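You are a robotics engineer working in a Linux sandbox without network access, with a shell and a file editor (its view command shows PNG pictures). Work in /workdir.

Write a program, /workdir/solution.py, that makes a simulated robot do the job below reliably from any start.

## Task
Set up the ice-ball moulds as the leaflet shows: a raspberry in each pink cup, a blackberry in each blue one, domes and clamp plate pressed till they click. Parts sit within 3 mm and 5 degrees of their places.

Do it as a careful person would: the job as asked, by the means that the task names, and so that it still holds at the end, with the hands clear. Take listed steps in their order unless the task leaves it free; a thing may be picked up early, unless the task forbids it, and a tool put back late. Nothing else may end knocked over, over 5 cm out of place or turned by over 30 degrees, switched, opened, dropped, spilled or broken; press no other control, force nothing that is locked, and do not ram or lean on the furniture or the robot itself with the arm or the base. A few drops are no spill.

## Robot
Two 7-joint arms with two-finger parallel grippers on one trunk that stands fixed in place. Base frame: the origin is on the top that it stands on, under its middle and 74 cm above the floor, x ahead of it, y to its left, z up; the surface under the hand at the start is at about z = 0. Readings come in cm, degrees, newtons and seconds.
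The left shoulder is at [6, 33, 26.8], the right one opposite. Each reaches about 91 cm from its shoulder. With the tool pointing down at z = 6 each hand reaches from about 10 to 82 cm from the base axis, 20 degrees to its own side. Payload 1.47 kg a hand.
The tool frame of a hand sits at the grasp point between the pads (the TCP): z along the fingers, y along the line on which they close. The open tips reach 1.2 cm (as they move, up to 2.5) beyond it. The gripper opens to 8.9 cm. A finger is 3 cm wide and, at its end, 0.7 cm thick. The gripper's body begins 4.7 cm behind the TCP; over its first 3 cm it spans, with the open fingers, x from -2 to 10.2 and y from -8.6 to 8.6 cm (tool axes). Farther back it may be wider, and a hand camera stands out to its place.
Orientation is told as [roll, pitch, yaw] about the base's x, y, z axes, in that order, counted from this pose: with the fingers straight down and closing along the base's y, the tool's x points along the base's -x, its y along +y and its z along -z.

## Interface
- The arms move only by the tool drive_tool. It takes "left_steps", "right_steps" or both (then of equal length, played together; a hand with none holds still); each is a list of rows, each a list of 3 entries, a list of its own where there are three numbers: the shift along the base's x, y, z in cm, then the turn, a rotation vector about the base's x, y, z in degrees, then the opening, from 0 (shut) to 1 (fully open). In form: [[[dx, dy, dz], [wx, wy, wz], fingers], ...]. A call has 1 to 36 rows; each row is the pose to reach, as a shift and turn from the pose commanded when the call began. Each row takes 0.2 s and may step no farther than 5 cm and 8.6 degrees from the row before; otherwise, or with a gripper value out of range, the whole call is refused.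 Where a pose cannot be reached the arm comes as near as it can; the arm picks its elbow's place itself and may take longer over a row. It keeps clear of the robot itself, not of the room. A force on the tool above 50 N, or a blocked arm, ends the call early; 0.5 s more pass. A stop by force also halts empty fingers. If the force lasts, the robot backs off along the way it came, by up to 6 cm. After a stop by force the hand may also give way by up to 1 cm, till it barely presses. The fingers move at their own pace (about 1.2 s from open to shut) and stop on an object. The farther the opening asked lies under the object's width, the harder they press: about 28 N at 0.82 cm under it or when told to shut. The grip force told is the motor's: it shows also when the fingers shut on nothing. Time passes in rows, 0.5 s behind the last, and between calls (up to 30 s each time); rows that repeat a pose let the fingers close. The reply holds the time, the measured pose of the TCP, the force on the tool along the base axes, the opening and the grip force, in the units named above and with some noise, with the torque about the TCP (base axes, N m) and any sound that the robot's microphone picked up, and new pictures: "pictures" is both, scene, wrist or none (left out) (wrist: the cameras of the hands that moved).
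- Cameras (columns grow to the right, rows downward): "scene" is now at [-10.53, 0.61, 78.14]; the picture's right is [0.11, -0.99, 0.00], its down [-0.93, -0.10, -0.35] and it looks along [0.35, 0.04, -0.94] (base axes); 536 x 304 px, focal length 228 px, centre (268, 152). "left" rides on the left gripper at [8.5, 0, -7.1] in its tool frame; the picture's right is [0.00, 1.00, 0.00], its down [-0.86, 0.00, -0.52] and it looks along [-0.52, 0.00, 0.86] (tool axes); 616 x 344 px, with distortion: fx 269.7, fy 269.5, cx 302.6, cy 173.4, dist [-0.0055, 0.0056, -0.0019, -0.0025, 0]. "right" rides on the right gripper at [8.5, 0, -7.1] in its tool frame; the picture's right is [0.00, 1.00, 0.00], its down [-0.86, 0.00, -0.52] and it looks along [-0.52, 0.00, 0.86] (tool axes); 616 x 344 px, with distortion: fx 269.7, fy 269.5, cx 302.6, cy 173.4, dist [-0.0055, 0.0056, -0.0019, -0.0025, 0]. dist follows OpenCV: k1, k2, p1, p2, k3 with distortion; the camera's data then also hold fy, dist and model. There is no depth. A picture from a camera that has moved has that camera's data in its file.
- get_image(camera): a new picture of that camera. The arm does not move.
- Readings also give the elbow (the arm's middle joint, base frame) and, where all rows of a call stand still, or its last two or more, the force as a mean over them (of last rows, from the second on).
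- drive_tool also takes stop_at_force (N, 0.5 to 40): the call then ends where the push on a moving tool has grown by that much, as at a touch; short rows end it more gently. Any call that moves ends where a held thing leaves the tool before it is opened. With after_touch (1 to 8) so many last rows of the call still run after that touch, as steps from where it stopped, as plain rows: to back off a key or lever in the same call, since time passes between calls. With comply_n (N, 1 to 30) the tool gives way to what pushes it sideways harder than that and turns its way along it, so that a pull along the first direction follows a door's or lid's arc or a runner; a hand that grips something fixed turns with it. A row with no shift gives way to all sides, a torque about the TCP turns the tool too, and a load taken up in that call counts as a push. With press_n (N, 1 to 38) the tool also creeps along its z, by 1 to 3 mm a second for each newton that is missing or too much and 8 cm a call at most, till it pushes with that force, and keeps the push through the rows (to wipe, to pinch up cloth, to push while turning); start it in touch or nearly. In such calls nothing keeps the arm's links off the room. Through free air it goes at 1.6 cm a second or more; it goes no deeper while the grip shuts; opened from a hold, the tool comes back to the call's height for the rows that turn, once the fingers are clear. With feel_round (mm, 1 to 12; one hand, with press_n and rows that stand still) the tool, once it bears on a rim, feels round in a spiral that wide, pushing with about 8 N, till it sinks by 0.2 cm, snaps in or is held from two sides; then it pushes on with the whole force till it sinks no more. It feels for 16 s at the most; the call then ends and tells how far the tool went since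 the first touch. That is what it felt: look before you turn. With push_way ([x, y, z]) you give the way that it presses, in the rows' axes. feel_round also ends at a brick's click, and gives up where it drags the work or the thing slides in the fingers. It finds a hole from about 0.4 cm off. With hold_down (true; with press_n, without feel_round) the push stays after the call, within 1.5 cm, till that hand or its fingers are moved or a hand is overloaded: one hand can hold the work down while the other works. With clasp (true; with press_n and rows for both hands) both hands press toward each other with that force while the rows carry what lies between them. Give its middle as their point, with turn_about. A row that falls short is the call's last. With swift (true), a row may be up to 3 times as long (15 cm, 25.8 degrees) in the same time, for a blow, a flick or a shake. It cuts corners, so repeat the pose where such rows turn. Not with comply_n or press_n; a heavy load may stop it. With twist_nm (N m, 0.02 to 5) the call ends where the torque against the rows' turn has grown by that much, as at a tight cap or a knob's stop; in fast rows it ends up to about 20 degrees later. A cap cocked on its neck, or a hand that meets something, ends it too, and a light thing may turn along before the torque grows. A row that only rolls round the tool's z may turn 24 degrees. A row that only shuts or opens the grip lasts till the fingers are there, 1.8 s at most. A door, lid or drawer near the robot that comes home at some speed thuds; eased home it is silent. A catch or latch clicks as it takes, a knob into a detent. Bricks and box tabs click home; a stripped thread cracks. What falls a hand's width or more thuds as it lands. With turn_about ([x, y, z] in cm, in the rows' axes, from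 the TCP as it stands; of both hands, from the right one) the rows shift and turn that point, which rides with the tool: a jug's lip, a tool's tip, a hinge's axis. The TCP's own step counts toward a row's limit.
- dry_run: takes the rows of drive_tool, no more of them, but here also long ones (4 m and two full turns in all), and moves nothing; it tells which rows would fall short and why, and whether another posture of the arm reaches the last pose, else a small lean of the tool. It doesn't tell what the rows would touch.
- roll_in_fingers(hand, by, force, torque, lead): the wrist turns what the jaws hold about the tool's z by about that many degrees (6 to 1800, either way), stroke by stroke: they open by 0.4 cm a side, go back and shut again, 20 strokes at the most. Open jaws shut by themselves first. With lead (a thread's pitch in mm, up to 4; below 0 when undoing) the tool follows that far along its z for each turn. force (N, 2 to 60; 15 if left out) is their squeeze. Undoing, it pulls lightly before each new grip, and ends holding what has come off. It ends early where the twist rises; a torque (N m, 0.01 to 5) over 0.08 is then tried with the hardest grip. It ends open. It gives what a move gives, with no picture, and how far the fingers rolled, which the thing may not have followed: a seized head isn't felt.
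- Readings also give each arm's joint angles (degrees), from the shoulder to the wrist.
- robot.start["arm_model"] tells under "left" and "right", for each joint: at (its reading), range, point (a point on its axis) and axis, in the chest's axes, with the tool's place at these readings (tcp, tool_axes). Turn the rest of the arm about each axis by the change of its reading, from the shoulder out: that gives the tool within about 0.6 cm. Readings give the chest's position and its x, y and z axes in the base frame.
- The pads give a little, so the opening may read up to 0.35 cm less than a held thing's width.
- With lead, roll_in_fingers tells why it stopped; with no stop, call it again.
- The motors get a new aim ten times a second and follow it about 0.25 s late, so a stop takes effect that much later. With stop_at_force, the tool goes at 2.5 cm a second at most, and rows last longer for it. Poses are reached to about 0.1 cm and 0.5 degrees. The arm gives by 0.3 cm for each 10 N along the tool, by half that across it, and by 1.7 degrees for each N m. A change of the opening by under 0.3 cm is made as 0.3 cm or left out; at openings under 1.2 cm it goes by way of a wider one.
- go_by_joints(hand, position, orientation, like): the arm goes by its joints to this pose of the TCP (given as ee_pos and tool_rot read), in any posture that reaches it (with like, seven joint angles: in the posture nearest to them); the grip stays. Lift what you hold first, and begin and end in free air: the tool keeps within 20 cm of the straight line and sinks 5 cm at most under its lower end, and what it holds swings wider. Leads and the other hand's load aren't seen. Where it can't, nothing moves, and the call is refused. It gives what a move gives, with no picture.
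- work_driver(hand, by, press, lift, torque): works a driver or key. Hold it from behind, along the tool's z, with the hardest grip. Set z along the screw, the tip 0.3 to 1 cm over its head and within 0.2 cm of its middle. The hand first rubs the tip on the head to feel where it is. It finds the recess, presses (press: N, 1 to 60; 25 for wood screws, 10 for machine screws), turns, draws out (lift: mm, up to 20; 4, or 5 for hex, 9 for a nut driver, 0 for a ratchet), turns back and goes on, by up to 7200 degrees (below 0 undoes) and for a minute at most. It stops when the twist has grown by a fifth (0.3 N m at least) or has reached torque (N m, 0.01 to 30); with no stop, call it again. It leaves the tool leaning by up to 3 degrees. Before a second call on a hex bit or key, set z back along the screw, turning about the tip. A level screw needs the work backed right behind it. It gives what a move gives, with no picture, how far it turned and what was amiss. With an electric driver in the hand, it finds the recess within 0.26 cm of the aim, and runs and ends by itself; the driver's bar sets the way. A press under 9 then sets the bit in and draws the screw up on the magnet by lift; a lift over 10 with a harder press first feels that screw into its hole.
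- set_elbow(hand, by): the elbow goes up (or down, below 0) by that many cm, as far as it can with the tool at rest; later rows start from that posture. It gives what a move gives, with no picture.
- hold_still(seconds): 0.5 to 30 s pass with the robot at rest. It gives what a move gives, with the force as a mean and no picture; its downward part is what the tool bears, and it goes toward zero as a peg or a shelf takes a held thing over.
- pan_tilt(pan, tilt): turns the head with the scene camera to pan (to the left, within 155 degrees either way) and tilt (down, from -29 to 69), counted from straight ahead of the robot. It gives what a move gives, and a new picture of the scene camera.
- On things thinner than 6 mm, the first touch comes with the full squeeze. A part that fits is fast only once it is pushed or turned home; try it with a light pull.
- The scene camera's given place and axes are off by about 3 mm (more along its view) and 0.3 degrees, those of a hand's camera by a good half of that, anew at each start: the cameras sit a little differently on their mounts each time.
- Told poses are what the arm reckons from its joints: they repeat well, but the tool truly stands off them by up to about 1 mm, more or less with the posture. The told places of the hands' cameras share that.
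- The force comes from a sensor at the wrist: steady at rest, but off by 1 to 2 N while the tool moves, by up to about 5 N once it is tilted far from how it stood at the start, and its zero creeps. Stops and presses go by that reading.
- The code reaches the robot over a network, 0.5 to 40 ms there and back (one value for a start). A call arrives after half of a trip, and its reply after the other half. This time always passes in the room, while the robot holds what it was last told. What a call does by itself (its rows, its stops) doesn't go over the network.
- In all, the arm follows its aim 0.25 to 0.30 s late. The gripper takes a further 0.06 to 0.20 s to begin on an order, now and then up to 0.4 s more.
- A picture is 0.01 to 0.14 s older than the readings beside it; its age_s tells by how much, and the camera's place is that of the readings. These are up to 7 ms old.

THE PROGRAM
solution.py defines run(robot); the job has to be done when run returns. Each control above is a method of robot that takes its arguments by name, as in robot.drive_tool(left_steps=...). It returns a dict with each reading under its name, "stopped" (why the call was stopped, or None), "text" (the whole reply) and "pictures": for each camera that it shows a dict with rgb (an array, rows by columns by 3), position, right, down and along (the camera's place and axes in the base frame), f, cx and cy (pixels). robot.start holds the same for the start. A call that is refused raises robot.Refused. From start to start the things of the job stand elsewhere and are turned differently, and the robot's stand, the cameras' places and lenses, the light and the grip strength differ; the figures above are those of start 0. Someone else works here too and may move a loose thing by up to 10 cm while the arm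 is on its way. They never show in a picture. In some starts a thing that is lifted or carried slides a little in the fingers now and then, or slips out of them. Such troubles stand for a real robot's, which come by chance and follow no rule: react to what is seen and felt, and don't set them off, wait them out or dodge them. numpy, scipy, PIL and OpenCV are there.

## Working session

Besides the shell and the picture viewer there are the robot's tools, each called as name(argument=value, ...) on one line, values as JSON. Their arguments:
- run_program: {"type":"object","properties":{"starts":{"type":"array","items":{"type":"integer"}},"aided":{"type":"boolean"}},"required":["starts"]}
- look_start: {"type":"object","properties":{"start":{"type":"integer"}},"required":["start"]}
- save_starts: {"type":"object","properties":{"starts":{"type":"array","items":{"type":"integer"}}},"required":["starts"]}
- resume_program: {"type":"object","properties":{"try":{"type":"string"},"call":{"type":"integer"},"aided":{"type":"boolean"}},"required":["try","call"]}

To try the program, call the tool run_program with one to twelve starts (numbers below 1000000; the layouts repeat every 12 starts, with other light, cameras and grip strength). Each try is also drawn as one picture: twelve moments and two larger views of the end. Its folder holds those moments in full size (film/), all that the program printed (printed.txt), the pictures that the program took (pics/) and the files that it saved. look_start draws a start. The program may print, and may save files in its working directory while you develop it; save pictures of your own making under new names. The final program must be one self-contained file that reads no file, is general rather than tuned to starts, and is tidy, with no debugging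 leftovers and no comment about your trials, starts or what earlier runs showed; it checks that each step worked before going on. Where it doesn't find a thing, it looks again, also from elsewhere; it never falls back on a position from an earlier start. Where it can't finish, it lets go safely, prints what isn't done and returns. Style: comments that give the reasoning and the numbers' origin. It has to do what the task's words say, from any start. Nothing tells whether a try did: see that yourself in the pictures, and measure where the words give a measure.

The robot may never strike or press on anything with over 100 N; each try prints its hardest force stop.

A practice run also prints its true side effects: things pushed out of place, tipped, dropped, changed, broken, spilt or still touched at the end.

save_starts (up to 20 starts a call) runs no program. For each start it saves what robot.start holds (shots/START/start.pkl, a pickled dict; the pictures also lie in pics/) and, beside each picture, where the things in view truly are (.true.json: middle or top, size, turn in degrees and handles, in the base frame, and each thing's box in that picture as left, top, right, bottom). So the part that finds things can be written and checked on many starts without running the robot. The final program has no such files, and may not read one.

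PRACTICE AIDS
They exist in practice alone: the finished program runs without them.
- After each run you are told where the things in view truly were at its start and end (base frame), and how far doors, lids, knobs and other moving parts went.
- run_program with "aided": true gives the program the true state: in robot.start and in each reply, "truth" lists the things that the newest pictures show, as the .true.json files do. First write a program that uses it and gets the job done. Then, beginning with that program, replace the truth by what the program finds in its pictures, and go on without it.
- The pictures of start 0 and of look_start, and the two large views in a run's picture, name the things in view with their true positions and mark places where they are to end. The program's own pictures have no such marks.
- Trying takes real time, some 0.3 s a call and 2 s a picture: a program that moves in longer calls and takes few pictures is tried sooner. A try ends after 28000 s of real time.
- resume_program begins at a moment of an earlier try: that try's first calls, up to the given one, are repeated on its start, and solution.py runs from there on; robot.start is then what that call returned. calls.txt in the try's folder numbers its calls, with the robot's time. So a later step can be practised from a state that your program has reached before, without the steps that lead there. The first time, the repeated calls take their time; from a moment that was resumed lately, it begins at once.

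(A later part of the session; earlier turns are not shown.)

```bash
cd /workdir && cat src/a_head.py src/b_parts.py src/c_arm.py
```

```text
"""Sets up the ice-ball moulds in the leaflet's order: cups, berries, domes, clamp plate.

The head and hand cameras first map the table.  Each part is then looked at from close by, picked
up, measured in the fingers, set down by sight and touch, and checked.  Long moves are planned in
joint space, since the robot itself does not keep clear of the room.

Lengths are in cm, angles in degrees, forces in N; places are in the base frame.
"""
from contextlib import suppress
from dataclasses import dataclass, field

import cv2
import numpy as np
from scipy.ndimage import map_coordinates, maximum_filter
from scipy.optimize import least_squares
from scipy.spatial.transform import Rotation

HANDS = ('left', 'right')
UP = np.array([0.0, 0.0, 1.0])
FINGERS_DOWN = np.diag([-1.0, 1.0, -1.0])   # tool axes at roll = pitch = yaw = 0
FULL_WIDTH = 8.88                           # the gripper's width at opening 1


class Trouble(Exception):
    """A step did not go as planned; the text says what was seen or felt."""


class Blocked(Trouble):
    """The work cannot be done from this side, but may be from another."""


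class Misfit(Blocked):
    """The part does not go in as it is held; it has to be put back and taken anew."""


class NotFound(Trouble):
    """A search of the whole table did not find what is needed."""


def rz(angle):
    """Rotation matrices about z, for one angle or an array of them."""
    c, s = np.cos(np.radians(angle)), np.sin(np.radians(angle))
    o = np.zeros_like(c)
    return np.stack([c, -s, o, s, c, o, o, o, o + 1], -1).reshape(np.shape(c) + (3, 3))


def ry(angle):
    """Rotation matrices about y, for one angle or an array of them."""
    c, s = np.cos(np.radians(angle)), np.sin(np.radians(angle))
    o = np.zeros_like(c)
    return np.stack([c, o, s, o, o + 1, o, -s, o, c], -1).reshape(np.shape(c) + (3, 3))


def turned(vector):
    """The rotation matrix of a rotation vector in degrees."""
    return Rotation.from_rotvec(vector, degrees=True).as_matrix()


def tool_axes(yaw, tilt):
    """Tool axes with a level closing line; a positive tilt raises the camera's side."""
    return rz(yaw) @ ry(tilt) @ FINGERS_DOWN


def heading(vector):
    return np.degrees(np.arctan2(vector[..., 1], vector[..., 0]))


def wrapped(angle, period=360):
    return (angle + period / 2) % period - period / 2


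def length(vector):
    return np.linalg.norm(vector, axis=-1)


def ramp(value, zero, one):
    """0 at `zero`, 1 at `one`, linear between and level outside: a soft threshold."""
    return np.clip((value - zero) / (one - zero), 0, 1)


def lattice(*ranges):
    """All combinations of the given values, one in each row."""
    return np.stack(np.meshgrid(*ranges, indexing='ij'), -1).reshape(-1, len(ranges))


def circle(radius, z, count=48):
    return rz(np.arange(count) * 360 / count) @ np.array([radius, 0, z])


# ---------------------------------------------------------------------------------------------
# The parts.  Sizes were measured in close-up pictures and by touch.  A part's own frame has its
# origin in the middle of its underside.

@dataclass(frozen=True)
class Shape:
    drums: tuple          # (x, y, radius, bottom, top) of drums that together hold the part
    solids: tuple = ()    # drums that lie inside it and so hide what is behind them
    rings: tuple = ()     # (x, y, radius, z) of round edges that show in pictures
    walls: tuple = ()     # (radius, bottom, top) of round walls, whose outline shows
    lines: tuple = ()     # (from, to) of straight edges, each with a twin at -y
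    slab: tuple = ()      # (half side, corner radius, top) of a square base
    spot: tuple = ()      # seen from above: (height, radius inside it, ring of radii outside it)
    patch: tuple = ()     # (height, radius) of a ring on it that shows when it is in its place
    tips: float = 0       # height of the lowest point of the fingers as they hold it
    width: float = 0      # what the gripper then reads
    gape: float = 0       # the opening with which the fingers come down round it


WELLS = 4.3 * np.array([(1, 1), (-1, 1), (-1, -1), (1, -1)])   # also the plate's holes
WELL_FLOOR = 0.4     # the heights at which the parts end: a cup in its well,
BERRY_SEAT = 1.1     # a berry in the cup's bowl,
DOME_SEAT = 3.3      # a dome that has clicked into its cup,
PLATE_SEAT = 6.0     # and the plate on the shoulder of the post
CUP_RIM = WELL_FLOOR + 3.6
DISH_FLOOR = 0.4

TRAY = Shape(drums=tuple((x, y, 5.1, 0, 1.5) for x, y in WELLS * 1.1)
             + ((0, 0, 1.05, 0, 6.0), (0, 0, 0.7, 0, 7.1)),
             solids=((0, 0, 1.0, 1.5, 5.95),),
             rings=tuple((x, y, 3.14, 1.52) for x, y in WELLS), slab=(8.79, 3.13, 1.52),
             spot=(1.0, 8.0, 12.0, 14.0))
CUP = Shape(drums=((0, 0, 2.9, 0, 3.6),), solids=((0, 0, 2.85, 0, 3.5),),
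            rings=((0, 0, 2.9, 3.55), (0, 0, 2.65, 3.58), (0, 0, 2.9, 0)),
            walls=((2.9, 0.3, 3.3),),
            spot=(1.8, 2.7, 3.9, 4.9), patch=(3.0, 2.5), tips=1.3, width=5.76, gape=7.5)
BERRY = Shape(drums=((0, 0, 1.15, 0, 2.3),),
              spot=(1.15, 0.9, 1.5, 2.1), patch=(1.4, 0.55), tips=0.65, width=2.16, gape=3.7)
DOME = Shape(drums=((0, 0, 2.8, 0.3, 0.95), (0, 0, 2.4, 0, 1.7), (0, 0, 1.9, 0, 2.7),
                    (0, 0, 1.1, 0, 4.6)),
             solids=((0, 0, 2.45, 0, 0.7), (0, 0, 1.8, 0, 2.6), (0, 0, 1.0, 0, 4.3)),
             rings=((0, 0, 2.82, 0.81), (0, 0, 2.48, 0.92), (0, 0, 1.05, 4.45)),
             walls=((1.1, 3.0, 4.3),),
             spot=(1.1, 2.5, 3.6, 4.6), patch=(2.4, 1.6), tips=2.85, width=2.17, gape=4.4)
PLATE = Shape(drums=tuple((x, y, 3.4, 0, 0.4) for x, y in WELLS * 0.85) + ((0, 0, 1.4, 0, 3.4),),
              solids=((0, 0, 1.3, 0.4, 3.3),),
              rings=tuple((x, y, 1.28, 0.4) for x, y in WELLS) + ((0, 0, 1.2, 3.4),),
              slab=(6.28, 2.05, 0.4),
              spot=(0.4, 6.0, 8.5, 10.0), patch=(0.4, 4.0), tips=0.75, width=2.79, gape=5.0)
# The fully open fingers, in the tool frame: the tip, the outer side in two steps, and the pad.
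FINGERS = Shape(drums=(), lines=(((1.5, 4.68, 1.03), (1.5, 5.15, 1.03)),
                                 ((1.5, 5.24, 0.9), (1.5, 5.24, -0.4)),
                                 ((1.5, 5.33, -0.9), (1.5, 5.33, -2.3)),
                                 ((1.1, 4.455, 1.0), (-0.9, 4.455, 1.0)),
                                 ((-1.5, 4.49, 0.3), (-1.5, 4.49, -1.7))))

SHAPES = {'tray': TRAY, 'pink cup': CUP, 'blue cup': CUP, 'raspberry': BERRY,
          'blackberry': BERRY, 'dome': DOME, 'clamp plate': PLATE, 'fingers': FINGERS}
COUNTS = {'tray': 1, 'pink cup': 2, 'blue cup': 2, 'raspberry': 2, 'blackberry': 2, 'dome': 4,
          'clamp plate': 1}


def drum_hull(drum):
    x, y, radius, bottom, top = drum
    return np.vstack([circle(radius, bottom, 16), circle(radius, top, 16)]) + (x, y, 0)


@dataclass(eq=False)
class Thing:
    """A part and its pose."""
    kind: str
    place: np.ndarray
    axes: np.ndarray = field(default_factory=lambda: np.eye(3))
    score: float = 1.0   # how clearly it showed, 0 to 1
    doubt: float = 0.1   # how far off its place may be

    @property
    def shape(self):
        return SHAPES[self.kind]

    @property
    def yaw(self):
        return heading(self.axes[:, 0])

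    def moved(self, place, axes=None):
        return Thing(self.kind, place, self.axes if axes is None else axes, self.score, self.doubt)

    def drums(self, which):
        drums = np.array(getattr(self.shape, which), float).reshape(-1, 5)
        drums[:, :2] = drums[:, :2] @ self.axes[:2, :2].T + self.place[:2]
        drums[:, 3:] += self.place[2]
        return list(drums)

    def hulls(self):
        """Corner points of the convex pieces that make up the part."""
        shape = self.shape
        if shape is BERRY:
            pieces = [np.vstack([circle(1.12 * np.cos(a), 1.15 + 1.15 * np.sin(a), 12)
                                 for a in np.radians([-90, -55, -20, 20, 55, 90])])]
        else:
            pieces = [drum_hull(drum) for drum in shape.drums[4 * bool(shape.slab):]]
        if shape.slab:
            half, corner, top = shape.slab
            pieces.append(np.vstack([drum_hull((x, y, corner, 0, top))
                                     for x, y in np.sign(WELLS) * (half - corner)]))
        return [piece @ self.axes.T + self.place for piece in pieces]

    def outline(self, eye):
        """Points on the edges that the eye may see, and the edges' directions there."""
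        shape, eye = self.shape, (eye - self.place) @ self.axes
        points, along = [], []
        for x, y, radius, z in shape.rings:
            ring = circle(radius, 0, int(16 + 12 * radius))
            points.append(ring + (x, y, z))
            along.append(np.cross(UP, ring) / radius)
        for radius, bottom, top in shape.walls:
            aside = np.degrees(np.arccos(min(1, radius / length(eye[:2]))))
            for spoke in rz(heading(eye) + np.array([-aside, aside]))[..., 0]:
                points.append(radius * spoke + np.outer(np.arange(bottom, top, 0.3), UP))
                along.append(np.tile(UP, (len(points[-1]), 1)))
        for ends in shape.lines:
            for start, end in (np.array(ends), np.multiply(ends, (1, -1, 1))):
                points.append(np.linspace(start, end, 8))
                along.append(np.tile((end - start) / length(end - start), (8, 1)))
        if shape is BERRY:
            frame = np.linalg.svd((eye - 1.15 * UP)[None])[2][[1, 2, 0]]
            points.append(circle(1.08, 0.08, 36) @ frame + 1.15 * UP)
            along.append(np.cross(UP, circle(1, 0, 36)) @ frame)
        if shape.slab:
            half, corner, top = shape.slab
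            steps = np.arange(corner - half, half - corner, 0.4)
            arc = circle(1, 0, 40)[1:10]
            side = np.vstack([np.c_[0 * steps + half, steps, 0 * steps],
                              corner * arc + (half - corner, half - corner, 0)])
            outward = np.vstack([np.tile((1, 0, 0), (len(steps), 1)), arc])
            for quarter in rz(np.arange(4) * 90.0):
                edge, normal = side @ quarter.T, outward @ quarter.T
                # The foot of a side shows only where that side faces the eye.
                facing = ((eye - edge) * normal).sum(-1) > 0.15 * length(eye - edge)
                points += [edge + top * UP, edge[facing]]
                along += [np.cross(UP, normal), np.cross(UP, normal[facing])]
        return np.vstack(points) @ self.axes.T + self.place, np.vstack(along) @ self.axes.T


def in_frame(thing, place, axes):
    """The thing with its pose given in another frame."""
    return thing.moved((thing.place - place) @ axes, axes.T @ thing.axes)


def from_frame(thing, place, axes):
    return thing.moved(place + axes @ thing.place, axes @ thing.axes)


def drums_of(things, which='drums'):
    return [drum for thing in things for drum in thing.drums(which)]


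def hulls_of(things):
    return [hull for thing in things for hull in thing.hulls()]


# ---------------------------------------------------------------------------------------------
# The arms.  For clearance, all that moves is a set of balls (x, y, z, radius) and all that stands
# is a set of upright drums (x, y, radius, bottom, top).  Sizes were measured in pictures.

# Shoulder to elbow, elbow to wrist and wrist to TCP with all joints at zero (from arm_model).
UPPER_ARM = np.array([5.25, 0, 29.3])
FOREARM = np.array([-7.75, 0, 34.25])
WRIST = np.array([-7.6, 0, 24.7])

# The right arm's links, each in the frame after its joint; the left arm is the mirror image.
LINK_BALLS = [
    [(0, 0, z, 5.0) for z in (-22, -18, -13.5, -9, -4.5, 0)],
    [(0, 7, 0, 5.0), (0, 8, 6, 4.8), (0, 7, 12, 4.8), (0, 4, 15.5, 4.9), (0, 0, 15, 4.8),
     (0, 0, 19, 4.8)],
    [(-5.25, 0, -7, 4.6), (-3, 0, -3, 4.8), (0, 0.5, 0, 5.2)],
    [(0, -7.5, 0, 4.8), (-4, -7.5, 4, 4.8), (-7.75, -6.5, 8, 4.8), (-7.75, -1, 11, 4.6),
     (-7.75, 0, 15, 4.4), (-7.75, 0, 20, 4.2)],
    [(0, 0, -11, 4.2), (0, -4, -8, 3.8), (0, -6, -4, 3.5), (0, -5, 0, 3.8)],
    [(0, 0, 0, 4.2), (-4, 1, -2, 4.2), (-7.6, 0, -3, 4.2), (-7.6, 0, 3, 4.2), (-7.6, 0, 8, 4.0)]]

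# Gripper body, the box on its back, the camera and its strut, in the tool frame.
HAND_BALLS = [(0, -2.8, -7, 2.5), (0, 0, -7, 2.4), (0, 2.8, -7, 2.5), (0, -1.8, -10.5, 3.4),
              (0, 1.8, -10.5, 3.4), (0, 0, -13.5, 3.9), (-3.8, 0, -9.2, 2.3),
              (5.8, 0, -11, 1.8), (9.2, 0, -8.1, 2.2)]

# The head's mast: foot, flat bracket with a disc at its rear, and the pole that leans back.
MAST = ([(0, 0, 5, 0, 7), (0, 0, 3, 7, 10.5), (-8.5, 0, 3.5, 8.5, 10.5)]
        + [(x, 0, 2.9, 8.5, 10.5) for x in (-5.5, -2.8, 2.5, 4.8)]
        + [(-0.25 * (z - 10), 0, 2.7, z - 2, z + 2) for z in range(12, 72, 4)]
        + [(-15, 0, 9, 70, 86)])

# Joints 2 to 6 with the arm drawn in to within 26 cm of its column.
TUCKED = (-50, 0, 115, 0, 120)


def tip_reach(width):
    """How far the finger tips stand beyond the TCP: they swing on links 5.5 cm long."""
    return np.sqrt(5.5 ** 2 - (width / 2 - 0.9) ** 2) - 3.0


def finger_balls(width):
    """A finger is 3 wide, 0.7 thick at the tip and 1.25 behind it; the knuckle bulges out."""
    y, z, knuckle = width / 2, tip_reach(width), 4.3 + 0.33 * width
    one = np.array([(x, y + 0.35, z - 0.35, 0.35) for x in (-1.2, 0, 1.2)]
                   + [(x, y + 0.62, z - back, 0.65) for x in (-0.9, 0.9) for back in (1.7, 3)]
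                   + [(0, y + 1.2, z - 4.6, 1.3), (0, (y + 1.2 + knuckle) / 2, z - 6, 1.4),
                      (0, knuckle, z - 7.4, 1.5)])
    return np.vstack([one, one * [1, -1, 1, 1]])


class Arm:
    """Kinematics of one arm; every method also takes arrays of postures."""

    def __init__(self, start, name):
        model = start['arm_model'][name]
        side = np.sign(model['axis'][0][2])
        self.name = name
        self.shoulder = np.add(model['point'][0], start['chest position'])
        self.sign = np.array([side, 1, side, 1, side, 1, side])
        self.low, self.high = np.array(model['range'], float).T
        self.low[1] = -60   # go_by_joints leans the upper arm no further back, whatever its range
        self.links = [np.array(balls, float) * [1, side, 1, 1] for balls in LINK_BALLS]
        # The flange that the arm stands on, and the plugs behind it.
        x, y = self.shoulder[:2]
        self.foot = [(x, y, 6.4, 0, 1.5), (x - 6.5, y, 3, 0, 6)]

    def frames(self, q):
        """Origins and axes after each joint; the last frame is the tool's."""
        q = np.asarray(q, float) * self.sign
        axes = [rz(q[..., 0])]
        for joint in range(1, 7):
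            axes.append(axes[-1] @ (ry if joint % 2 else rz)(q[..., joint]))
        axes[6] = axes[6] * [-1, -1, 1]
        elbow = self.shoulder + axes[2] @ UPPER_ARM
        wrist = elbow + axes[3] @ FOREARM
        shoulder = np.broadcast_to(self.shoulder, elbow.shape)
        return [shoulder, shoulder, elbow, elbow, wrist, wrist, wrist + axes[5] @ WRIST], axes

    def tool(self, q):
        origins, axes = self.frames(q)
        return origins[6], axes[6]

    def centres(self, q, on_tool):
        """Centres of the links' balls, followed by those of the given balls on the tool."""
        origins, axes = self.frames(q)
        return np.concatenate([origin[..., None, :] + balls[:, :3] @ np.swapaxes(frame, -1, -2)
                               for origin, frame, balls
                               in zip(origins, axes, self.links + [on_tool])], -2)

    def balls(self, q, width):
        on_tool = np.vstack([HAND_BALLS, finger_balls(width)])
        return np.c_[self.centres(q, on_tool), np.vstack(self.links + [on_tool])[:, 3]]

    def solve(self, q, place, axes, rounds=8):
        """The postures next to q that reach the poses (damped least squares), and which do."""
        lever = 25.0   # weighs 25 cm like one radian
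        for step in range(rounds + 1):
            origins, frames = self.frames(q)
            twist = np.cross(frames[6], axes, axis=-2).sum(-1) / 2
            error = np.concatenate([(place - origins[6]) / lever, twist], -1)
            if step == rounds:
                aligned = (frames[6] * axes).sum((-1, -2)) > 2.9
                return q, aligned & (length(error) < 0.003)
            spins = [frames[j][..., 1 if j % 2 else 2] * self.sign[j] for j in range(7)]
            columns = np.stack([np.concatenate([np.cross(spin, origins[6] - origin) / lever,
                                                spin], -1)
                                for spin, origin in zip(spins, origins)], -1)
            rows = np.swapaxes(columns, -1, -2)
            change = rows @ np.linalg.solve(columns @ rows + 0.002 * np.eye(6), error[..., None])
            change = np.degrees(change[..., 0])
            change /= np.maximum(1, np.abs(change).max(-1, keepdims=True) / 25)
            q = np.clip(q + change, self.low + 5, self.high - 5)

    def postures(self, places, axes):
        """Several postures for each pose: elbow up or to either side, wrist plain or flipped.

        Returns the postures and, for each, the number of its pose.
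        """
        seeds = [(0, 10, 0, 110, 0, 60, 0)]
        for s in (1, -1):
            seeds += [(35 * s, 20, -40 * s, 110, 15 * s, 60, 0),
                      (70 * s, 45, -80 * s, 120, 50 * s, 70, 0),
                      (25 * s, 50, -30 * s, 155, 130 * s, -40, 0),
                      (0, 40, 0, 160, 160 * s, -25, 0)]
        index = np.repeat(np.arange(len(places)), len(seeds))
        places, axes = places[index], axes[index]
        q = np.tile(np.array(seeds, float), (len(index) // len(seeds), 1))
        q[:, 0] += heading(places - 20 * axes[..., 2] - self.shoulder)
        q *= self.sign
        roll = heading((axes[:, None, :, 0] @ self.tool(q)[1])[:, 0])
        q[:, 6] = roll * self.sign[6]
        q, reached = self.solve(q, places, axes, 20)
        return q[reached], index[reached]

    def strain(self, q):
        """A cost that is least for the upright elbow and mid-range joints, which the arm keeps."""
        spare = np.minimum(q - self.low, self.high - q)
        return (np.abs(q[..., 2]) / 60 + np.abs(q[..., 4]) / 60 + (q[..., 6] / 130) ** 2
                + 3 * (ramp(spare, 30, 5) ** 2).sum(-1))


def drum_gaps(points, drums):
    """Distance from each point to the nearest drum; below zero inside one."""
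    drums = np.asarray(drums, np.float32)
    x, y, z = (points[..., k, None] for k in range(3))
    out = np.hypot(x - drums[:, 0], y - drums[:, 1]) - drums[:, 2]
    over = np.maximum(z - drums[:, 4], drums[:, 3] - z)
    return (np.hypot(np.maximum(out, 0), np.maximum(over, 0))
            + np.minimum(np.maximum(out, over), 0)).min(-1)


def ball_gaps(points, centres, radii):
    """Distances from each point to each ball."""
    square = ((points ** 2).sum(-1)[..., :, None] + (centres ** 2).sum(-1)[..., None, :]
              - 2 * points @ np.swapaxes(centres, -1, -2))
    return np.sqrt(np.maximum(square, 0)) - radii


def travel(a, b):
    """How far apart two postures are; the joints near the hand count for less."""
    return length((a - b) * np.array([1, 1, 0.8, 0.8, 0.5, 0.5, 0.35]))


class Space:
    """The free room of one arm, with a given opening and load, while the other stands still."""

    ROBOT_MARGIN = 0.8   # extra room towards the robot's own parts, which it will not come near

    def __init__(self, arm, other_balls, room, drums, width, load, floor, shunned):
        """Hand and load stay above `floor`; the load also keeps out of the `shunned` drums."""
        self.arm, self.room, self.drums, self.shunned = arm, room, drums, shunned
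        self.other = other_balls.astype(np.float32)
        groups = arm.links + [np.array(HAND_BALLS), finger_balls(width),
                              np.reshape(load, (-1, 4))]
        self.on_tool = np.vstack(groups[6:])
        group = np.repeat(np.arange(9), [len(balls) for balls in groups])
        self.radii = np.vstack(groups)[:, 3].astype(np.float32)
        # The links' places are known to a centimetre or so, the fingers' to a millimetre.
        margin = np.array([0] + [1.2] * 5 + [0.6, 0.2, 0.2])[group]
        self.floor = np.array([1.4] * 6 + [max(floor, 1.4), floor, floor])[group]
        self.loaded = group == 8
        # The column only spins.  Balls can meet when three joints or more lie between them.
        self.moving, self.inner = group > 0, group < 4
        self.apart = np.where(np.minimum(group, 6)[:, None] - group[self.inner] >= 3, 0.0, 99)
        self.apart[:, group[self.inner] == 0] -= 2.3   # the robot gives the column a wider berth
        self.padded = self.radii + margin

    def slack(self, q):
        """The least clearance beyond the margins, for each posture."""
        points = self.arm.centres(q, self.on_tool).astype(np.float32)
        own = ball_gaps(points, points[..., self.inner, :], self.radii[self.inner]) + self.apart
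        other = ball_gaps(points, self.other[:, :3], self.other[:, 3])
        robot = np.minimum(np.minimum(own.min(-1), other.min(-1)), drum_gaps(points, MAST))
        gaps = np.minimum.reduce([robot - self.ROBOT_MARGIN, points[..., 2] - self.floor,
                                  drum_gaps(points, self.drums), self.room.gaps(points)])
        if len(self.shunned):
            gaps[..., self.loaded] = np.minimum(
                gaps[..., self.loaded], drum_gaps(points[..., self.loaded, :], self.shunned))
        return (gaps - self.padded)[..., self.moving].min(-1)

    def route(self, start, goal, random, refused):
        """Postures to pass on straight joint lines, or None.

        A tree of free lines grows from either end until the two meet; then corners are cut.
        """
        ends = np.array([start, goal])
        at_ends = self.slack(ends)

        def advance(a, b):
            """How far the line from a to b is free, as a share of it."""
            if any(travel(a, p) + travel(b, q) < 12 or travel(a, q) + travel(b, p) < 12
                   for p, q in refused):
                return 0
            line = np.linspace(a, b, int(travel(a, b) / 1.5) + 3)
            # 0.7 cm more than the margins is asked for, except close to a tight start or goal.
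            asked = (at_ends - 0.15 + 0.04 * travel(line[:, None], ends)).min(-1)
            free = self.slack(line) >= np.minimum(asked, 0.7)
            return 1 if free.all() else 0.7 * free.argmin() / len(line)

        def grow(tree, aim):
            """Adds the branch that gets as far as it can toward the aim; returns if it got there."""
            branch = min(tree, key=lambda branch: travel(branch[-1], aim))
            share = advance(branch[-1], aim)
            if share == 1 or share * travel(branch[-1], aim) > 5:
                tree.append(branch + [branch[-1] + share * (aim - branch[-1])])
            return share == 1

        if advance(start, goal) == 1:
            return [goal]
        trees = [[start]], [[goal]]
        for count in range(500):
            # Aims lie ever wider about the direct line, with the upper arm drawn back, which
            # lifts the hand; the wrist makes up for that, so that a load stays about level.
            # Some are tucked in: so the arm can swing past anything.
            spread = min(3 + count / 4, 45)
            line = start + np.clip(random.uniform(-0.3, 1.3), 0, 1) * (goal - start)
            aim = line + random.normal(0, spread, 7) * (1, 1, 0.3, 1, 0.2, 0.2, 1)
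            aim[1] = max(aim[1] - random.uniform(0, 2 * spread), TUCKED[0])
            aim[5] -= (aim - line)[[1, 3]].sum() * np.cos(np.radians(aim[4]))
            if count > 40 and random.random() < 0.3:
                aim[1:6] = TUCKED
            aim = np.clip(aim, self.arm.low + 8, self.arm.high - 8)
            one, other = trees[::1 if count % 2 else -1]
            size = len(one)
            grow(one, aim)
            if len(one) > size and grow(other, one[-1][-1]):
                ahead, path = trees[0][-1] + trees[1][-1][-2::-1], [start]
                while len(ahead) > 1:
                    ahead = ahead[next(k for k in range(len(ahead) - 1, 0, -1)
                                       if k == 1 or advance(ahead[0], ahead[k]) == 1):]
                    path.append(ahead[0])
                return path[1:]
        return None
```

```bash
cd /workdir && cat src/d_see.py
```

```text
# ---------------------------------------------------------------------------------------------
# Seeing.  Colours are taken as log ratios and relative to the table's wood, which removes the
# light's and the camera's cast and most of the shadows.

def finger_hulls(width):
    """Corner points of the convex pieces that make up the two fingers, in the tool frame."""
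    y, z = width / 2, tip_reach(width)
    pieces = [lattice((-1.5, 1.5), (y, y + 0.75), (z, z - 1.6)),
              lattice((-1.5, 1.5), (y, y + 1.3), (z - 1.5, z - 4.4)),
              np.vstack([lattice((-1.2, 1.2), (y, y + 1.7), (z - 3.6,)),
                         lattice((-1.2, 1.2), (y + 0.3, y + 4.2), (z - 6.8,))])]
    return pieces + [piece * (1, -1, 1) for piece in pieces]


def ball_hull(ball, eye):
    across = np.linalg.svd((ball[:3] - eye)[None])[2][1:]
    return ball[:3] + circle(ball[3], 0, 12)[:, :2] @ across


def behind(points, eye, drums):
    """Which points the drums hide from the eye."""
    if not len(drums):
        return np.zeros(len(points), bool)
    drums, ray = np.array(drums), points - eye
    centre, flat = drums[:, :2] - eye[:2], (ray[:, :2] ** 2).sum(-1)[:, None] + 1e-9
    nearest = ray[:, :2] @ centre.T / flat
    half = (drums[:, 2] ** 2 - (centre ** 2).sum(-1)) / flat + nearest ** 2
    reach = np.sqrt(np.maximum(half, 0))
    levels = (drums[:, 3:].T[:, None] - eye[2]) / ray[:, 2:]
    enters = np.maximum(nearest - reach, levels.min(0))
    leaves = np.minimum(nearest + reach, levels.max(0))
    return ((half > 0) & (enters < leaves) & (enters < 1) & (leaves > 0)).any(-1)


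def told_pose(picture):
    return (np.array(picture['position']),
            np.array([picture[axis] for axis in ('right', 'down', 'along')]).T)


class View:
    """A picture, and the place and axes of the camera that took it."""

    def __init__(self, picture, eye, axes, error):
        """`error` is how far off the camera's pose may put a thing on the table."""
        self.eye, self.axes, self.error = eye, axes, error
        self.rgb = picture['rgb'].astype(np.float32)
        self.size = np.array(self.rgb.shape[1::-1])
        self.focal = np.array([picture['f'], picture.get('fy', picture['f'])])
        self.centre = np.array([picture['cx'], picture['cy']]) - 0.5   # counted from pixel middles
        self.distortion = np.array(picture.get('dist', np.zeros(5)))
        self.cover = np.full(self.rgb.shape[:2], np.inf, np.float32)
        # For edges: lightness and two colour differences, to be divided by the light around.
        smooth = cv2.GaussianBlur(self.rgb, (0, 0), 0.7)
        self.tones = smooth @ np.float32([[1 / 3, 1, -0.7], [1 / 3, -1, -0.7], [1 / 3, 0, 1.4]])
        self.light = cv2.GaussianBlur(self.tones[..., 0], (0, 0), 4) + 25
        dy, dx = np.gradient(cv2.GaussianBlur(self.tones, (0, 0), 1.2), axis=(0, 1))
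        self.slopes = np.dstack([(a * b).sum(-1) / self.light ** 2
                                 for a, b in ((dx, dx), (dx, dy), (dy, dy))])
        self.logs = np.log(smooth + 6)
        self.tint, self.colours = {}, {}

    def project(self, points):
        local = (points - self.eye) @ self.axes
        x, y = (np.clip(local[..., k] / np.maximum(local[..., 2], 0.05), -3, 3) for k in (0, 1))
        k1, k2, p1, p2, k3 = self.distortion
        r = np.minimum(x * x + y * y, 2.5)   # the lens's formula holds only within the picture
        swell = 1 + r * (k1 + r * (k2 + r * k3))
        return np.stack([x * swell + 2 * p1 * x * y + p2 * (r + 2 * x * x),
                         y * swell + 2 * p2 * x * y + p1 * (r + 2 * y * y)],
                        -1) * self.focal + self.centre

    def scale(self, point):
        """Pixels per cm at a point."""
        return self.focal[0] / length(point - self.eye)

    def hide(self, hulls, wholly=False):
        """Notes where convex bodies cover what lies behind them, or wholly, the picture."""
        for hull in hulls:
            if ((hull - self.eye) @ self.axes[:, 2]).max() > 1:
                mask = np.zeros(self.cover.shape, np.uint8)
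                corners = cv2.convexHull(np.int32(np.round(self.project(hull))))
                cv2.fillConvexPoly(mask, corners, 1)
                cv2.polylines(mask, [corners], True, 1, 4)
                near = 0 if wholly else length(hull - self.eye).min()
                np.minimum(self.cover, near, out=self.cover, where=mask > 0)

    def sample(self, image, pixels):
        column, row = (np.clip(pixels[..., k] + 0.5, 0, self.size[k] - 1).astype(int)
                       for k in (0, 1))
        return image[row, column]

    def shows(self, points, pixels=None):
        """Which points lie in the picture and are not covered."""
        pixels = self.project(points) if pixels is None else pixels
        return (((pixels > 3) & (pixels < self.size - 4)).all(-1)
                & (self.sample(self.cover, pixels) > length(points - self.eye)))

    def tell_colours(self, ground):
        """Soft masks of the colours, given points that lie mostly on bare wood."""
        tint = self.logs[..., ::2] - self.logs[..., 1:2]   # red and blue against green
        # Under neutral light the wood is at (0.26, -0.33); casts move it by up to 0.1.
        wood = np.array([0.26, -0.33])
        seen = self.sample(tint, self.project(ground[self.shows(ground)]))
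        for within in (0.2, 0.1):
            near = seen[length(seen - wood) < within]
            if len(near) > 30:
                wood = np.median(near, 0)
        red, blue = np.moveaxis(tint - wood.astype(np.float32), -1, 0)
        # From there, white is at (-0.25, 0.28), a dome (-0.18, 0.21), pink (0.22, 0.42),
        # blue (-0.4, 0.75), teal (-0.9, 0.22) and a raspberry (0.9, 0.38).
        self.tint = {'red': red, 'blue': blue}
        pale, warm = 0.75 * blue - 0.66 * red, 0.75 * red + 0.66 * blue
        grey = ramp(np.abs(warm), 0.24, 0.14)
        self.colours = {
            'wood': ramp(np.hypot(red, blue), 0.2, 0.1),
            'pale': ramp(pale, 0.07, 0.24) * ramp(pale, 0.65, 0.5) * grey,
            'pink': ramp(warm, 0.14, 0.3) * ramp(red, -0.02, 0.1) * ramp(red, 0.95, 0.75),
            'blue': ramp(blue + warm, 0.38, 0.62) * ramp(red, 0.06, -0.04),
            'teal': ramp(red, -0.38, -0.55) * ramp(blue, 0.6, 0.45),
            'red': ramp(red - 0.6 * blue, 0.05, 0.4) * ramp(red, 0.15, 0.4)}
        # The tray is whiter than the glare on the wood, and may hold cups.
        self.colours['tray'] = np.maximum.reduce([self.colours['pale'] * ramp(pale, 0.15, 0.28),
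                                                  self.colours['pink'], self.colours['blue']])
        # Black is what is much darker than the brightest around it, and has no colour.
        light = self.logs[..., 0]
        reach = int(np.clip(3 * self.scale(self.eye * (1, 1, 0)), 9, 75)) | 1
        around = cv2.morphologyEx(light, cv2.MORPH_CLOSE, np.ones((reach, reach), np.uint8))
        self.colours['black'] = (ramp(around - light, 0.3, 0.7) * ramp(red, 0.3, 0.1)
                                 * ramp(pale, 0.7, 0.55) * ramp(pale, 0.02, 0.12))

    def share(self, colour, points):
        """How much of the colour the points show, and which of them show at all."""
        pixels = self.project(points)
        return self.sample(self.colours[colour], pixels), self.shows(points, pixels)


COLOURS = {'tray': 'tray', 'pink cup': 'pink', 'blue cup': 'blue', 'raspberry': 'red',
           'blackberry': 'black', 'dome': 'pale', 'clamp plate': 'teal'}


class Room:
    """What stands fast: the leaflet on its easel, the table, and the wall behind it."""

    # The leaflet is an A3 sheet that leans back at 62 degrees; easel and all, it is 19.3 deep.
    HALF_WIDTH, DEPTH, HEIGHT, LEAN = 21.0, 19.3, 26.5, rz(90.0) @ ry(-62.0)[:, 0]
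    TABLE = np.array([120.0, 85.0])

    def __init__(self):
        # Both frames have x to the right and y to the back as one faces the leaflet.  They start
        # at the middle of the leaflet's foot and at the table's back right corner.
        self.leaflet = self.table = None
        self.ground = lattice(np.arange(0, 50, 1.5), np.arange(-30, 30, 1.5), [0])

    def leaflet_hull(self):
        top = self.LEAN * self.HEIGHT / self.LEAN[2]
        profile = np.array([(0, -0.5, 0), top - (0, 0.5, 0), top + (0, 1, 0), (0, self.DEPTH, 0)])
        corners = np.vstack([profile + (s * self.HALF_WIDTH, 0, 0) for s in (1, -1)])
        return self.leaflet[0] + corners @ self.leaflet[1].T

    def gaps(self, points):
        """Distances to the leaflet, the wall and whatever stands on the table next to ours."""
        x, y, z = np.moveaxis((points - self.leaflet[0]) @ self.leaflet[1], -1, 0)
        sides = np.stack([np.abs(x) - self.HALF_WIDTH, y - self.DEPTH, z - self.HEIGHT,
                          z * self.LEAN[1] - y * self.LEAN[2]])
        # The leaflet's place is known to a centimetre; the wall stands 2 behind the table.
        leaflet = np.maximum(sides.max(0), length(np.maximum(sides[[0, 3]], 0).T).T) - 1.0
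        x, y, z = np.moveaxis((points - self.table[0]) @ self.table[1], -1, 0)
        beside = np.maximum.reduce([12 - x, z - self.HEIGHT - 2, 62 - length(points[..., :2])])
        return np.minimum.reduce([leaflet, -y - 1.0, beside])

    def find_leaflet(self, views):
        """Fits the three teal plates printed on the leaflet, its margins and the wood before it."""
        def on_face(spots):
            return spots[:, :1] * (1, 0, 0) + spots[:, 1:] * self.LEAN

        plates = np.vstack([np.vstack([circle(radius, 0, 8)[:, :2], (0, 0)]) + (x, y) for x, y, radius
                            in ((-15, 8.5, 1.5), (-2.8, 9.8, 2.5), (12.3, 7, 3))])
        margins = np.vstack([lattice(np.arange(-19, 20, 3.8), (1.4, 15.5)),
                             lattice((-20, -10, 5.5, 19.5), (4, 8, 11)),
                             lattice((-20, 19.5), (18, 23, 28))])
        marks = (('teal', on_face(plates), 1.0), ('pale', on_face(margins), 0.7),
                 ('wood', lattice(np.arange(-20, 21, 5), [-1.2], [0]), 0.3))

        def scores(poses):
            total = 0
            for colour, spots, weight in marks:
                points = (spots @ rz(-poses[:, 2]) + (poses * (1, 1, 0))[:, None]).astype(np.float32)
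                shares, shown = np.moveaxis([view.share(colour, points) for view in views], 1, 0)
                # A spot that no picture shows counts as a poor match.
                match = ((shares * shown).sum(0) + 0.03) / (shown.sum(0) + 0.1)
                total = total + weight * match.mean(-1)
            return total

        # Its foot is within reach and it faces the robot, give or take 60 degrees.
        poses = lattice(np.arange(10, 85, 2.5), np.arange(-65, 66, 2.5), np.arange(-60, 61, 8.0))
        poses[:, 2] += heading(poses) - 90
        for step, keep in ((1.0, 12), (0.5, 2), (0.25, 1)):
            best = poses[np.argsort(-scores(poses))[:keep]]
            poses = (best[:, None] + step * lattice(*[range(-2, 3)] * 3) * (1, 1, 2)).reshape(-1, 3)
        found = scores(poses)
        if found.max() > 1.35:
            self.leaflet = (poses[found.argmax()] * (1, 1, 0), rz(poses[found.argmax(), 2]))
        return found.max() > 1.35

    def find_table(self, views):
        """Finds the back and right edges, where the wood gives way to wall and grey table."""
        cells = lattice(np.arange(-60, 120.0), np.arange(-110, 110.0), [0]).reshape(180, 220, 3)
        points, outward = [], []
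        for view in views:
            wood, shown = view.share('wood', cells)
            slope = np.dstack(np.gradient(cv2.GaussianBlur(wood, (5, 5), 1.2)))
            border = (cv2.erode(np.uint8(shown), np.ones((5, 5))) > 0) & (length(slope) > 0.15)
            points.append(cells[border] - self.leaflet[0])
            outward.append(-slope[border])
        points, outward = np.vstack(points), np.vstack(outward)

        def edge(normal, least, most):
            """The length and distance of the longest straight border that faces that way."""
            facing = outward @ normal[:2]
            weights = facing * ramp(facing / length(outward), 0.96, 0.995)
            bins = np.histogram(points @ normal, np.arange(least - 1.25, most, 0.5), weights=weights)[0]
            lengths = np.convolve(bins, np.ones(5), 'valid')
            return lengths.max(), least + lengths.argmax() / 2

        turns = self.leaflet[1] @ rz(np.arange(-40, 40.1, 1))
        edges = np.array([[edge(axes[:, 0], 15, 110), edge(axes[:, 1], 18, 50)] for axes in turns])
        best = edges[..., 0].sum(-1).argmax()
        (side_length, side), (back_length, back) = edges[best]
        if back_length < 8:
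            return False
        if side_length < 5:   # until that edge shows, the leaflet is taken to stand in the middle
            side = self.TABLE[0] / 2
        self.table = (self.leaflet[0] + turns[best] @ (side, back, 0), turns[best])
        self.ground = self.grid(1.5).reshape(-1, 3)
        return True

    def grid(self, step, z=0, beyond=0):
        """Points over the whole table top, in rows and columns."""
        x, y = (np.arange(-size - beyond, beyond, step) for size in self.TABLE)
        points = self.table[0] + lattice(x, y, [z]) @ self.table[1].T
        return np.float32(points).reshape(len(x), len(y), 3)

    def on_table(self, points):
        local = ((points - self.table[0]) @ self.table[1])[..., :2]
        return ((local < -1) & (local > 1 - self.TABLE)).all(-1)


def spots(view, room, kind):
    """Places on the table where a disc of the part's size shows its colour and a ring does not."""
    height, inner, near, far = SHAPES[kind].spot
    step = 0.25 if inner < 2 else 0.5
    grid = room.grid(step, height, far)
    colour, shown = view.share(COLOURS[kind], grid)
    # Seen flatter than 25 degrees, parts smear too much to be told.
    shown = np.float32(shown & (length(grid - view.eye) < 2.4 * (view.eye[2] - height)))
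    span = np.arange(-int(far / step), int(far / step) + 1) * step
    radius = np.hypot(span[:, None], span)
    means = []
    for kernel, least in ((radius <= inner, 0.5), ((radius >= near) & (radius <= far), 0.25)):
        kernel = np.float32(kernel / kernel.sum())
        total, seen = (cv2.filter2D(image, -1, kernel, borderType=cv2.BORDER_CONSTANT)
                       for image in (colour * shown, shown))
        means.append(np.where(seen > least, total / np.maximum(seen, 0.1), np.nan))
    scores = cv2.GaussianBlur(np.nan_to_num(means[0] * (1 - means[1]) ** 2), (0, 0), 1.5)
    peaks = (scores == maximum_filter(scores, int(2 * inner / step) | 1)) & (scores > 0.2)
    places = grid[peaks][np.argsort(-scores[peaks])] * (1, 1, 0)
    return [place for place in places if room.on_table(place)][:3 + 2 * COUNTS[kind]]


def match(view, thing, rounds=3):
    """Centres a part's silhouette on its colour.

    Returns the part with its score: how well the colour fills the silhouette and keeps out of a
    band round it.  Returns None where too little of it shows.
    """
    for step in range(rounds + 1):
        hulls = thing.hulls()
        middle = np.vstack(hulls).mean(0)
        centre, pixels = view.project(middle), [view.project(hull) for hull in hulls]
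        blur, band = 0.8, 2 + 0.12 * thing.shape.spot[1] * view.scale(middle)
        # All is done in a window of 80 pixels round the part, whatever its size in the picture.
        zoom = 38 / (np.abs(np.vstack(pixels) - centre).max() + blur + band)
        window = np.c_[zoom * np.eye(2), 40 - zoom * centre]
        colour, cover = (cv2.warpAffine(image, window, (80, 80), flags=how) for image, how in
                         ((view.colours[COLOURS[thing.kind]], cv2.INTER_LINEAR),
                          (view.cover, cv2.INTER_NEAREST)))
        shown = cover > length(middle - view.eye)
        inside = np.zeros((80, 80), np.uint8)
        for corners in pixels:
            corners = np.int32(np.round(16 * (40 + zoom * (corners - centre))))
            cv2.fillConvexPoly(inside, cv2.convexHull(corners), 1, shift=4)
        away = cv2.distanceTransform(1 - inside, cv2.DIST_L2, 3) / zoom
        inside, around = inside > 0, (away > blur) & (away < blur + band)
        if shown[inside].mean() < 0.55 or shown[around].mean() < 0.3:
            return None
        weights = colour * shown * (away < blur + band)
        if step == rounds or weights.sum() < 20:
            break
        cells = lattice(range(80), range(80))[:, ::-1]
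        shift = weights.ravel() @ cells / weights.sum() - cells[(inside & shown).ravel()].mean(0)
        slopes = view.project(middle + 0.1 * np.eye(3)[:2]) - centre
        thing = thing.moved(thing.place + np.r_[0.1 * np.linalg.solve(slopes.T, shift / zoom), 0])
    score = colour[inside & shown].mean() * (1 - colour[around & shown].mean()) ** 2
    # About a pixel and a half of error, more if seen flat or in part.
    flat = length(middle - view.eye) / (view.eye[2] - middle[2])
    doubt = (view.error + 1.5 * flat / view.scale(middle)
             + 0.6 * thing.shape.spot[1] * (~shown[inside]).mean())
    return Thing(thing.kind, thing.place, thing.axes, score, doubt)


def candidates(view, room, kind):
    """What looks like parts of one kind on the table in this picture, the clearest first."""
    found = []
    for place in spots(view, room, kind):
        if SHAPES[kind] is BERRY:   # it lies in its dish, unless it has fallen on the bare table
            wood, shown = view.share('wood', place + circle(2.0, 0))
            place[2] = DISH_FLOOR * ((wood * shown).sum() < 0.7 * shown.sum())
        yaws = np.arange(0, 90, 11.25) if SHAPES[kind].slab else [0.0]
        tries = [match(view, Thing(kind, place, rz(yaw))) for yaw in yaws]
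        best = max(filter(None, tries), key=lambda thing: thing.score, default=None)
        if best and best.score > 0.42 and all(
                length(best.place - other.place) > SHAPES[kind].spot[1] for other in found):
            found.append(best)
    return sorted(found, key=lambda thing: -thing.score)


def visible_edges(view, things):
    """The things' edge points, and directions, that the things themselves do not hide."""
    outlines = [thing.outline(view.eye) for thing in things]
    points, along = (np.vstack(part) for part in zip(*outlines))
    free = ~behind(points, view.eye, drums_of(things, 'solids'))
    return points[free], along[free]


def fit(view, things, blockers, freedoms):
    """Moves a rigid group of things until its edges lie on those in the picture.

    Each freedom is a shift and a turn (six numbers) about the first thing's place, as large as
    the search is to be wide.  Returns the first thing and the share of the edges that was found.
    """
    pivot, freedoms = things[0].place, np.array(freedoms, float)
    points, along = visible_edges(view, things)

    def moved(amounts):
        change = amounts @ freedoms
        return (points - pivot) @ turned(change[3:]).T + pivot + change[:3]

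    def open_to_view(where):
        return view.shows(where) & ~behind(where, view.eye, blockers)

    # A coarse search first, in steps of two pixels or so, on a blurred picture.
    amounts, shown = np.zeros(len(freedoms)), open_to_view(points)
    if shown.sum() < 15:
        return things[0], 0.0
    some = np.flatnonzero(shown)[::1 + shown.sum() // 150]
    pixels, normals = edge_normals(view, points[some], along[some])
    slides = np.array([view.project(moved(0.1 * unit)[some]) - pixels
                       for unit in np.eye(len(freedoms))]) * 10
    most = (25, 25, 12, 5)[len(freedoms) - 1]   # some 15000 trials at the most
    counts = np.clip(length(slides).mean(-1) / 2, 2, most).astype(int)
    trials = lattice(*[np.linspace(-1, 1, 2 * count + 1) for count in counts])
    changes = trials @ freedoms
    at = view.project(points[some] + changes[:, None, :3]
                      + np.cross(np.radians(changes[:, None, 3:]), points[some] - pivot))
    xx, xy, yy = np.moveaxis(view.sample(view.slopes, at), -1, 0)
    across = np.sqrt(np.maximum(0, xx * normals[:, 0] ** 2 + yy * normals[:, 1] ** 2
                                + 2 * xy * normals[:, 0] * normals[:, 1]))
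    amounts = trials[(across / (across + 0.03)).mean(-1).argmax()]

    for window in (3.0, 2.0, 1.5):
        shown = open_to_view(moved(amounts))
        targets, normals, weights = edges_near(view, moved(amounts)[shown], along[shown], window)

        def misses(amounts):
            return ((view.project(moved(amounts)[shown]) - targets) * normals).sum(-1)

        # The last terms keep a freedom that the picture does not fix where it was.
        amounts = least_squares(lambda a: np.r_[weights * misses(a), 0.3 * a], amounts,
                                loss='cauchy', f_scale=0.5).x
    change = amounts @ freedoms
    found = (weights * (np.abs(misses(amounts)) < 1)).sum() / max(len(weights), 25)
    return things[0].moved(pivot + change[:3], turned(change[3:]) @ things[0].axes), found


def edge_normals(view, points, along):
    pixels = view.project(points)
    way = view.project(points + 0.02 * along) - pixels
    return pixels, way[:, ::-1] * (1, -1) / (length(way)[:, None] + 1e-9)


def edges_near(view, points, along, window):
    """For each model point: the pixel of the edge next to it, its normal, and a weight."""
    pixels, normals = edge_normals(view, points, along)
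    offsets = np.arange(-window - 0.75, window + 0.76, 0.25)
    columns, rows = np.moveaxis(pixels[:, None] + offsets[:, None] * normals[:, None], -1, 0)
    tones = np.stack([map_coordinates(view.tones[..., k], [rows, columns], order=1, mode='nearest')
                      for k in range(3)], -1)
    slope = length(tones[:, 6:] - tones[:, :-6]) / 1.5 / view.sample(view.light, pixels)[:, None]
    before, middle, after = slope[:, :-2], slope[:, 1:-1], slope[:, 2:]
    offsets = offsets[4:-4]
    peaks = np.where((middle >= before) & (middle > after), middle, 0)
    best = (np.arange(len(points)), (peaks / (1 + (offsets / window) ** 2)).argmax(-1))
    bend = np.minimum(before[best] - 2 * middle[best] + after[best], -1e-9)
    shift = offsets[best[1]] + 0.25 * np.clip((before[best] - after[best]) / bend / 2, -1, 1)
    # The wood's grain and the picture's noise change by about 2 % of the light in a pixel.
    return pixels + shift[:, None] * normals, normals, ramp(peaks[best], 0.012, 0.035)


def level_freedoms(span, turn=0):
    """Shifts along the table, and a turn about the vertical if one is given."""
    return [(span, 0, 0, 0, 0, 0), (0, span, 0, 0, 0, 0)] + [(0, 0, 0, 0, 0, turn)] * bool(turn)
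```

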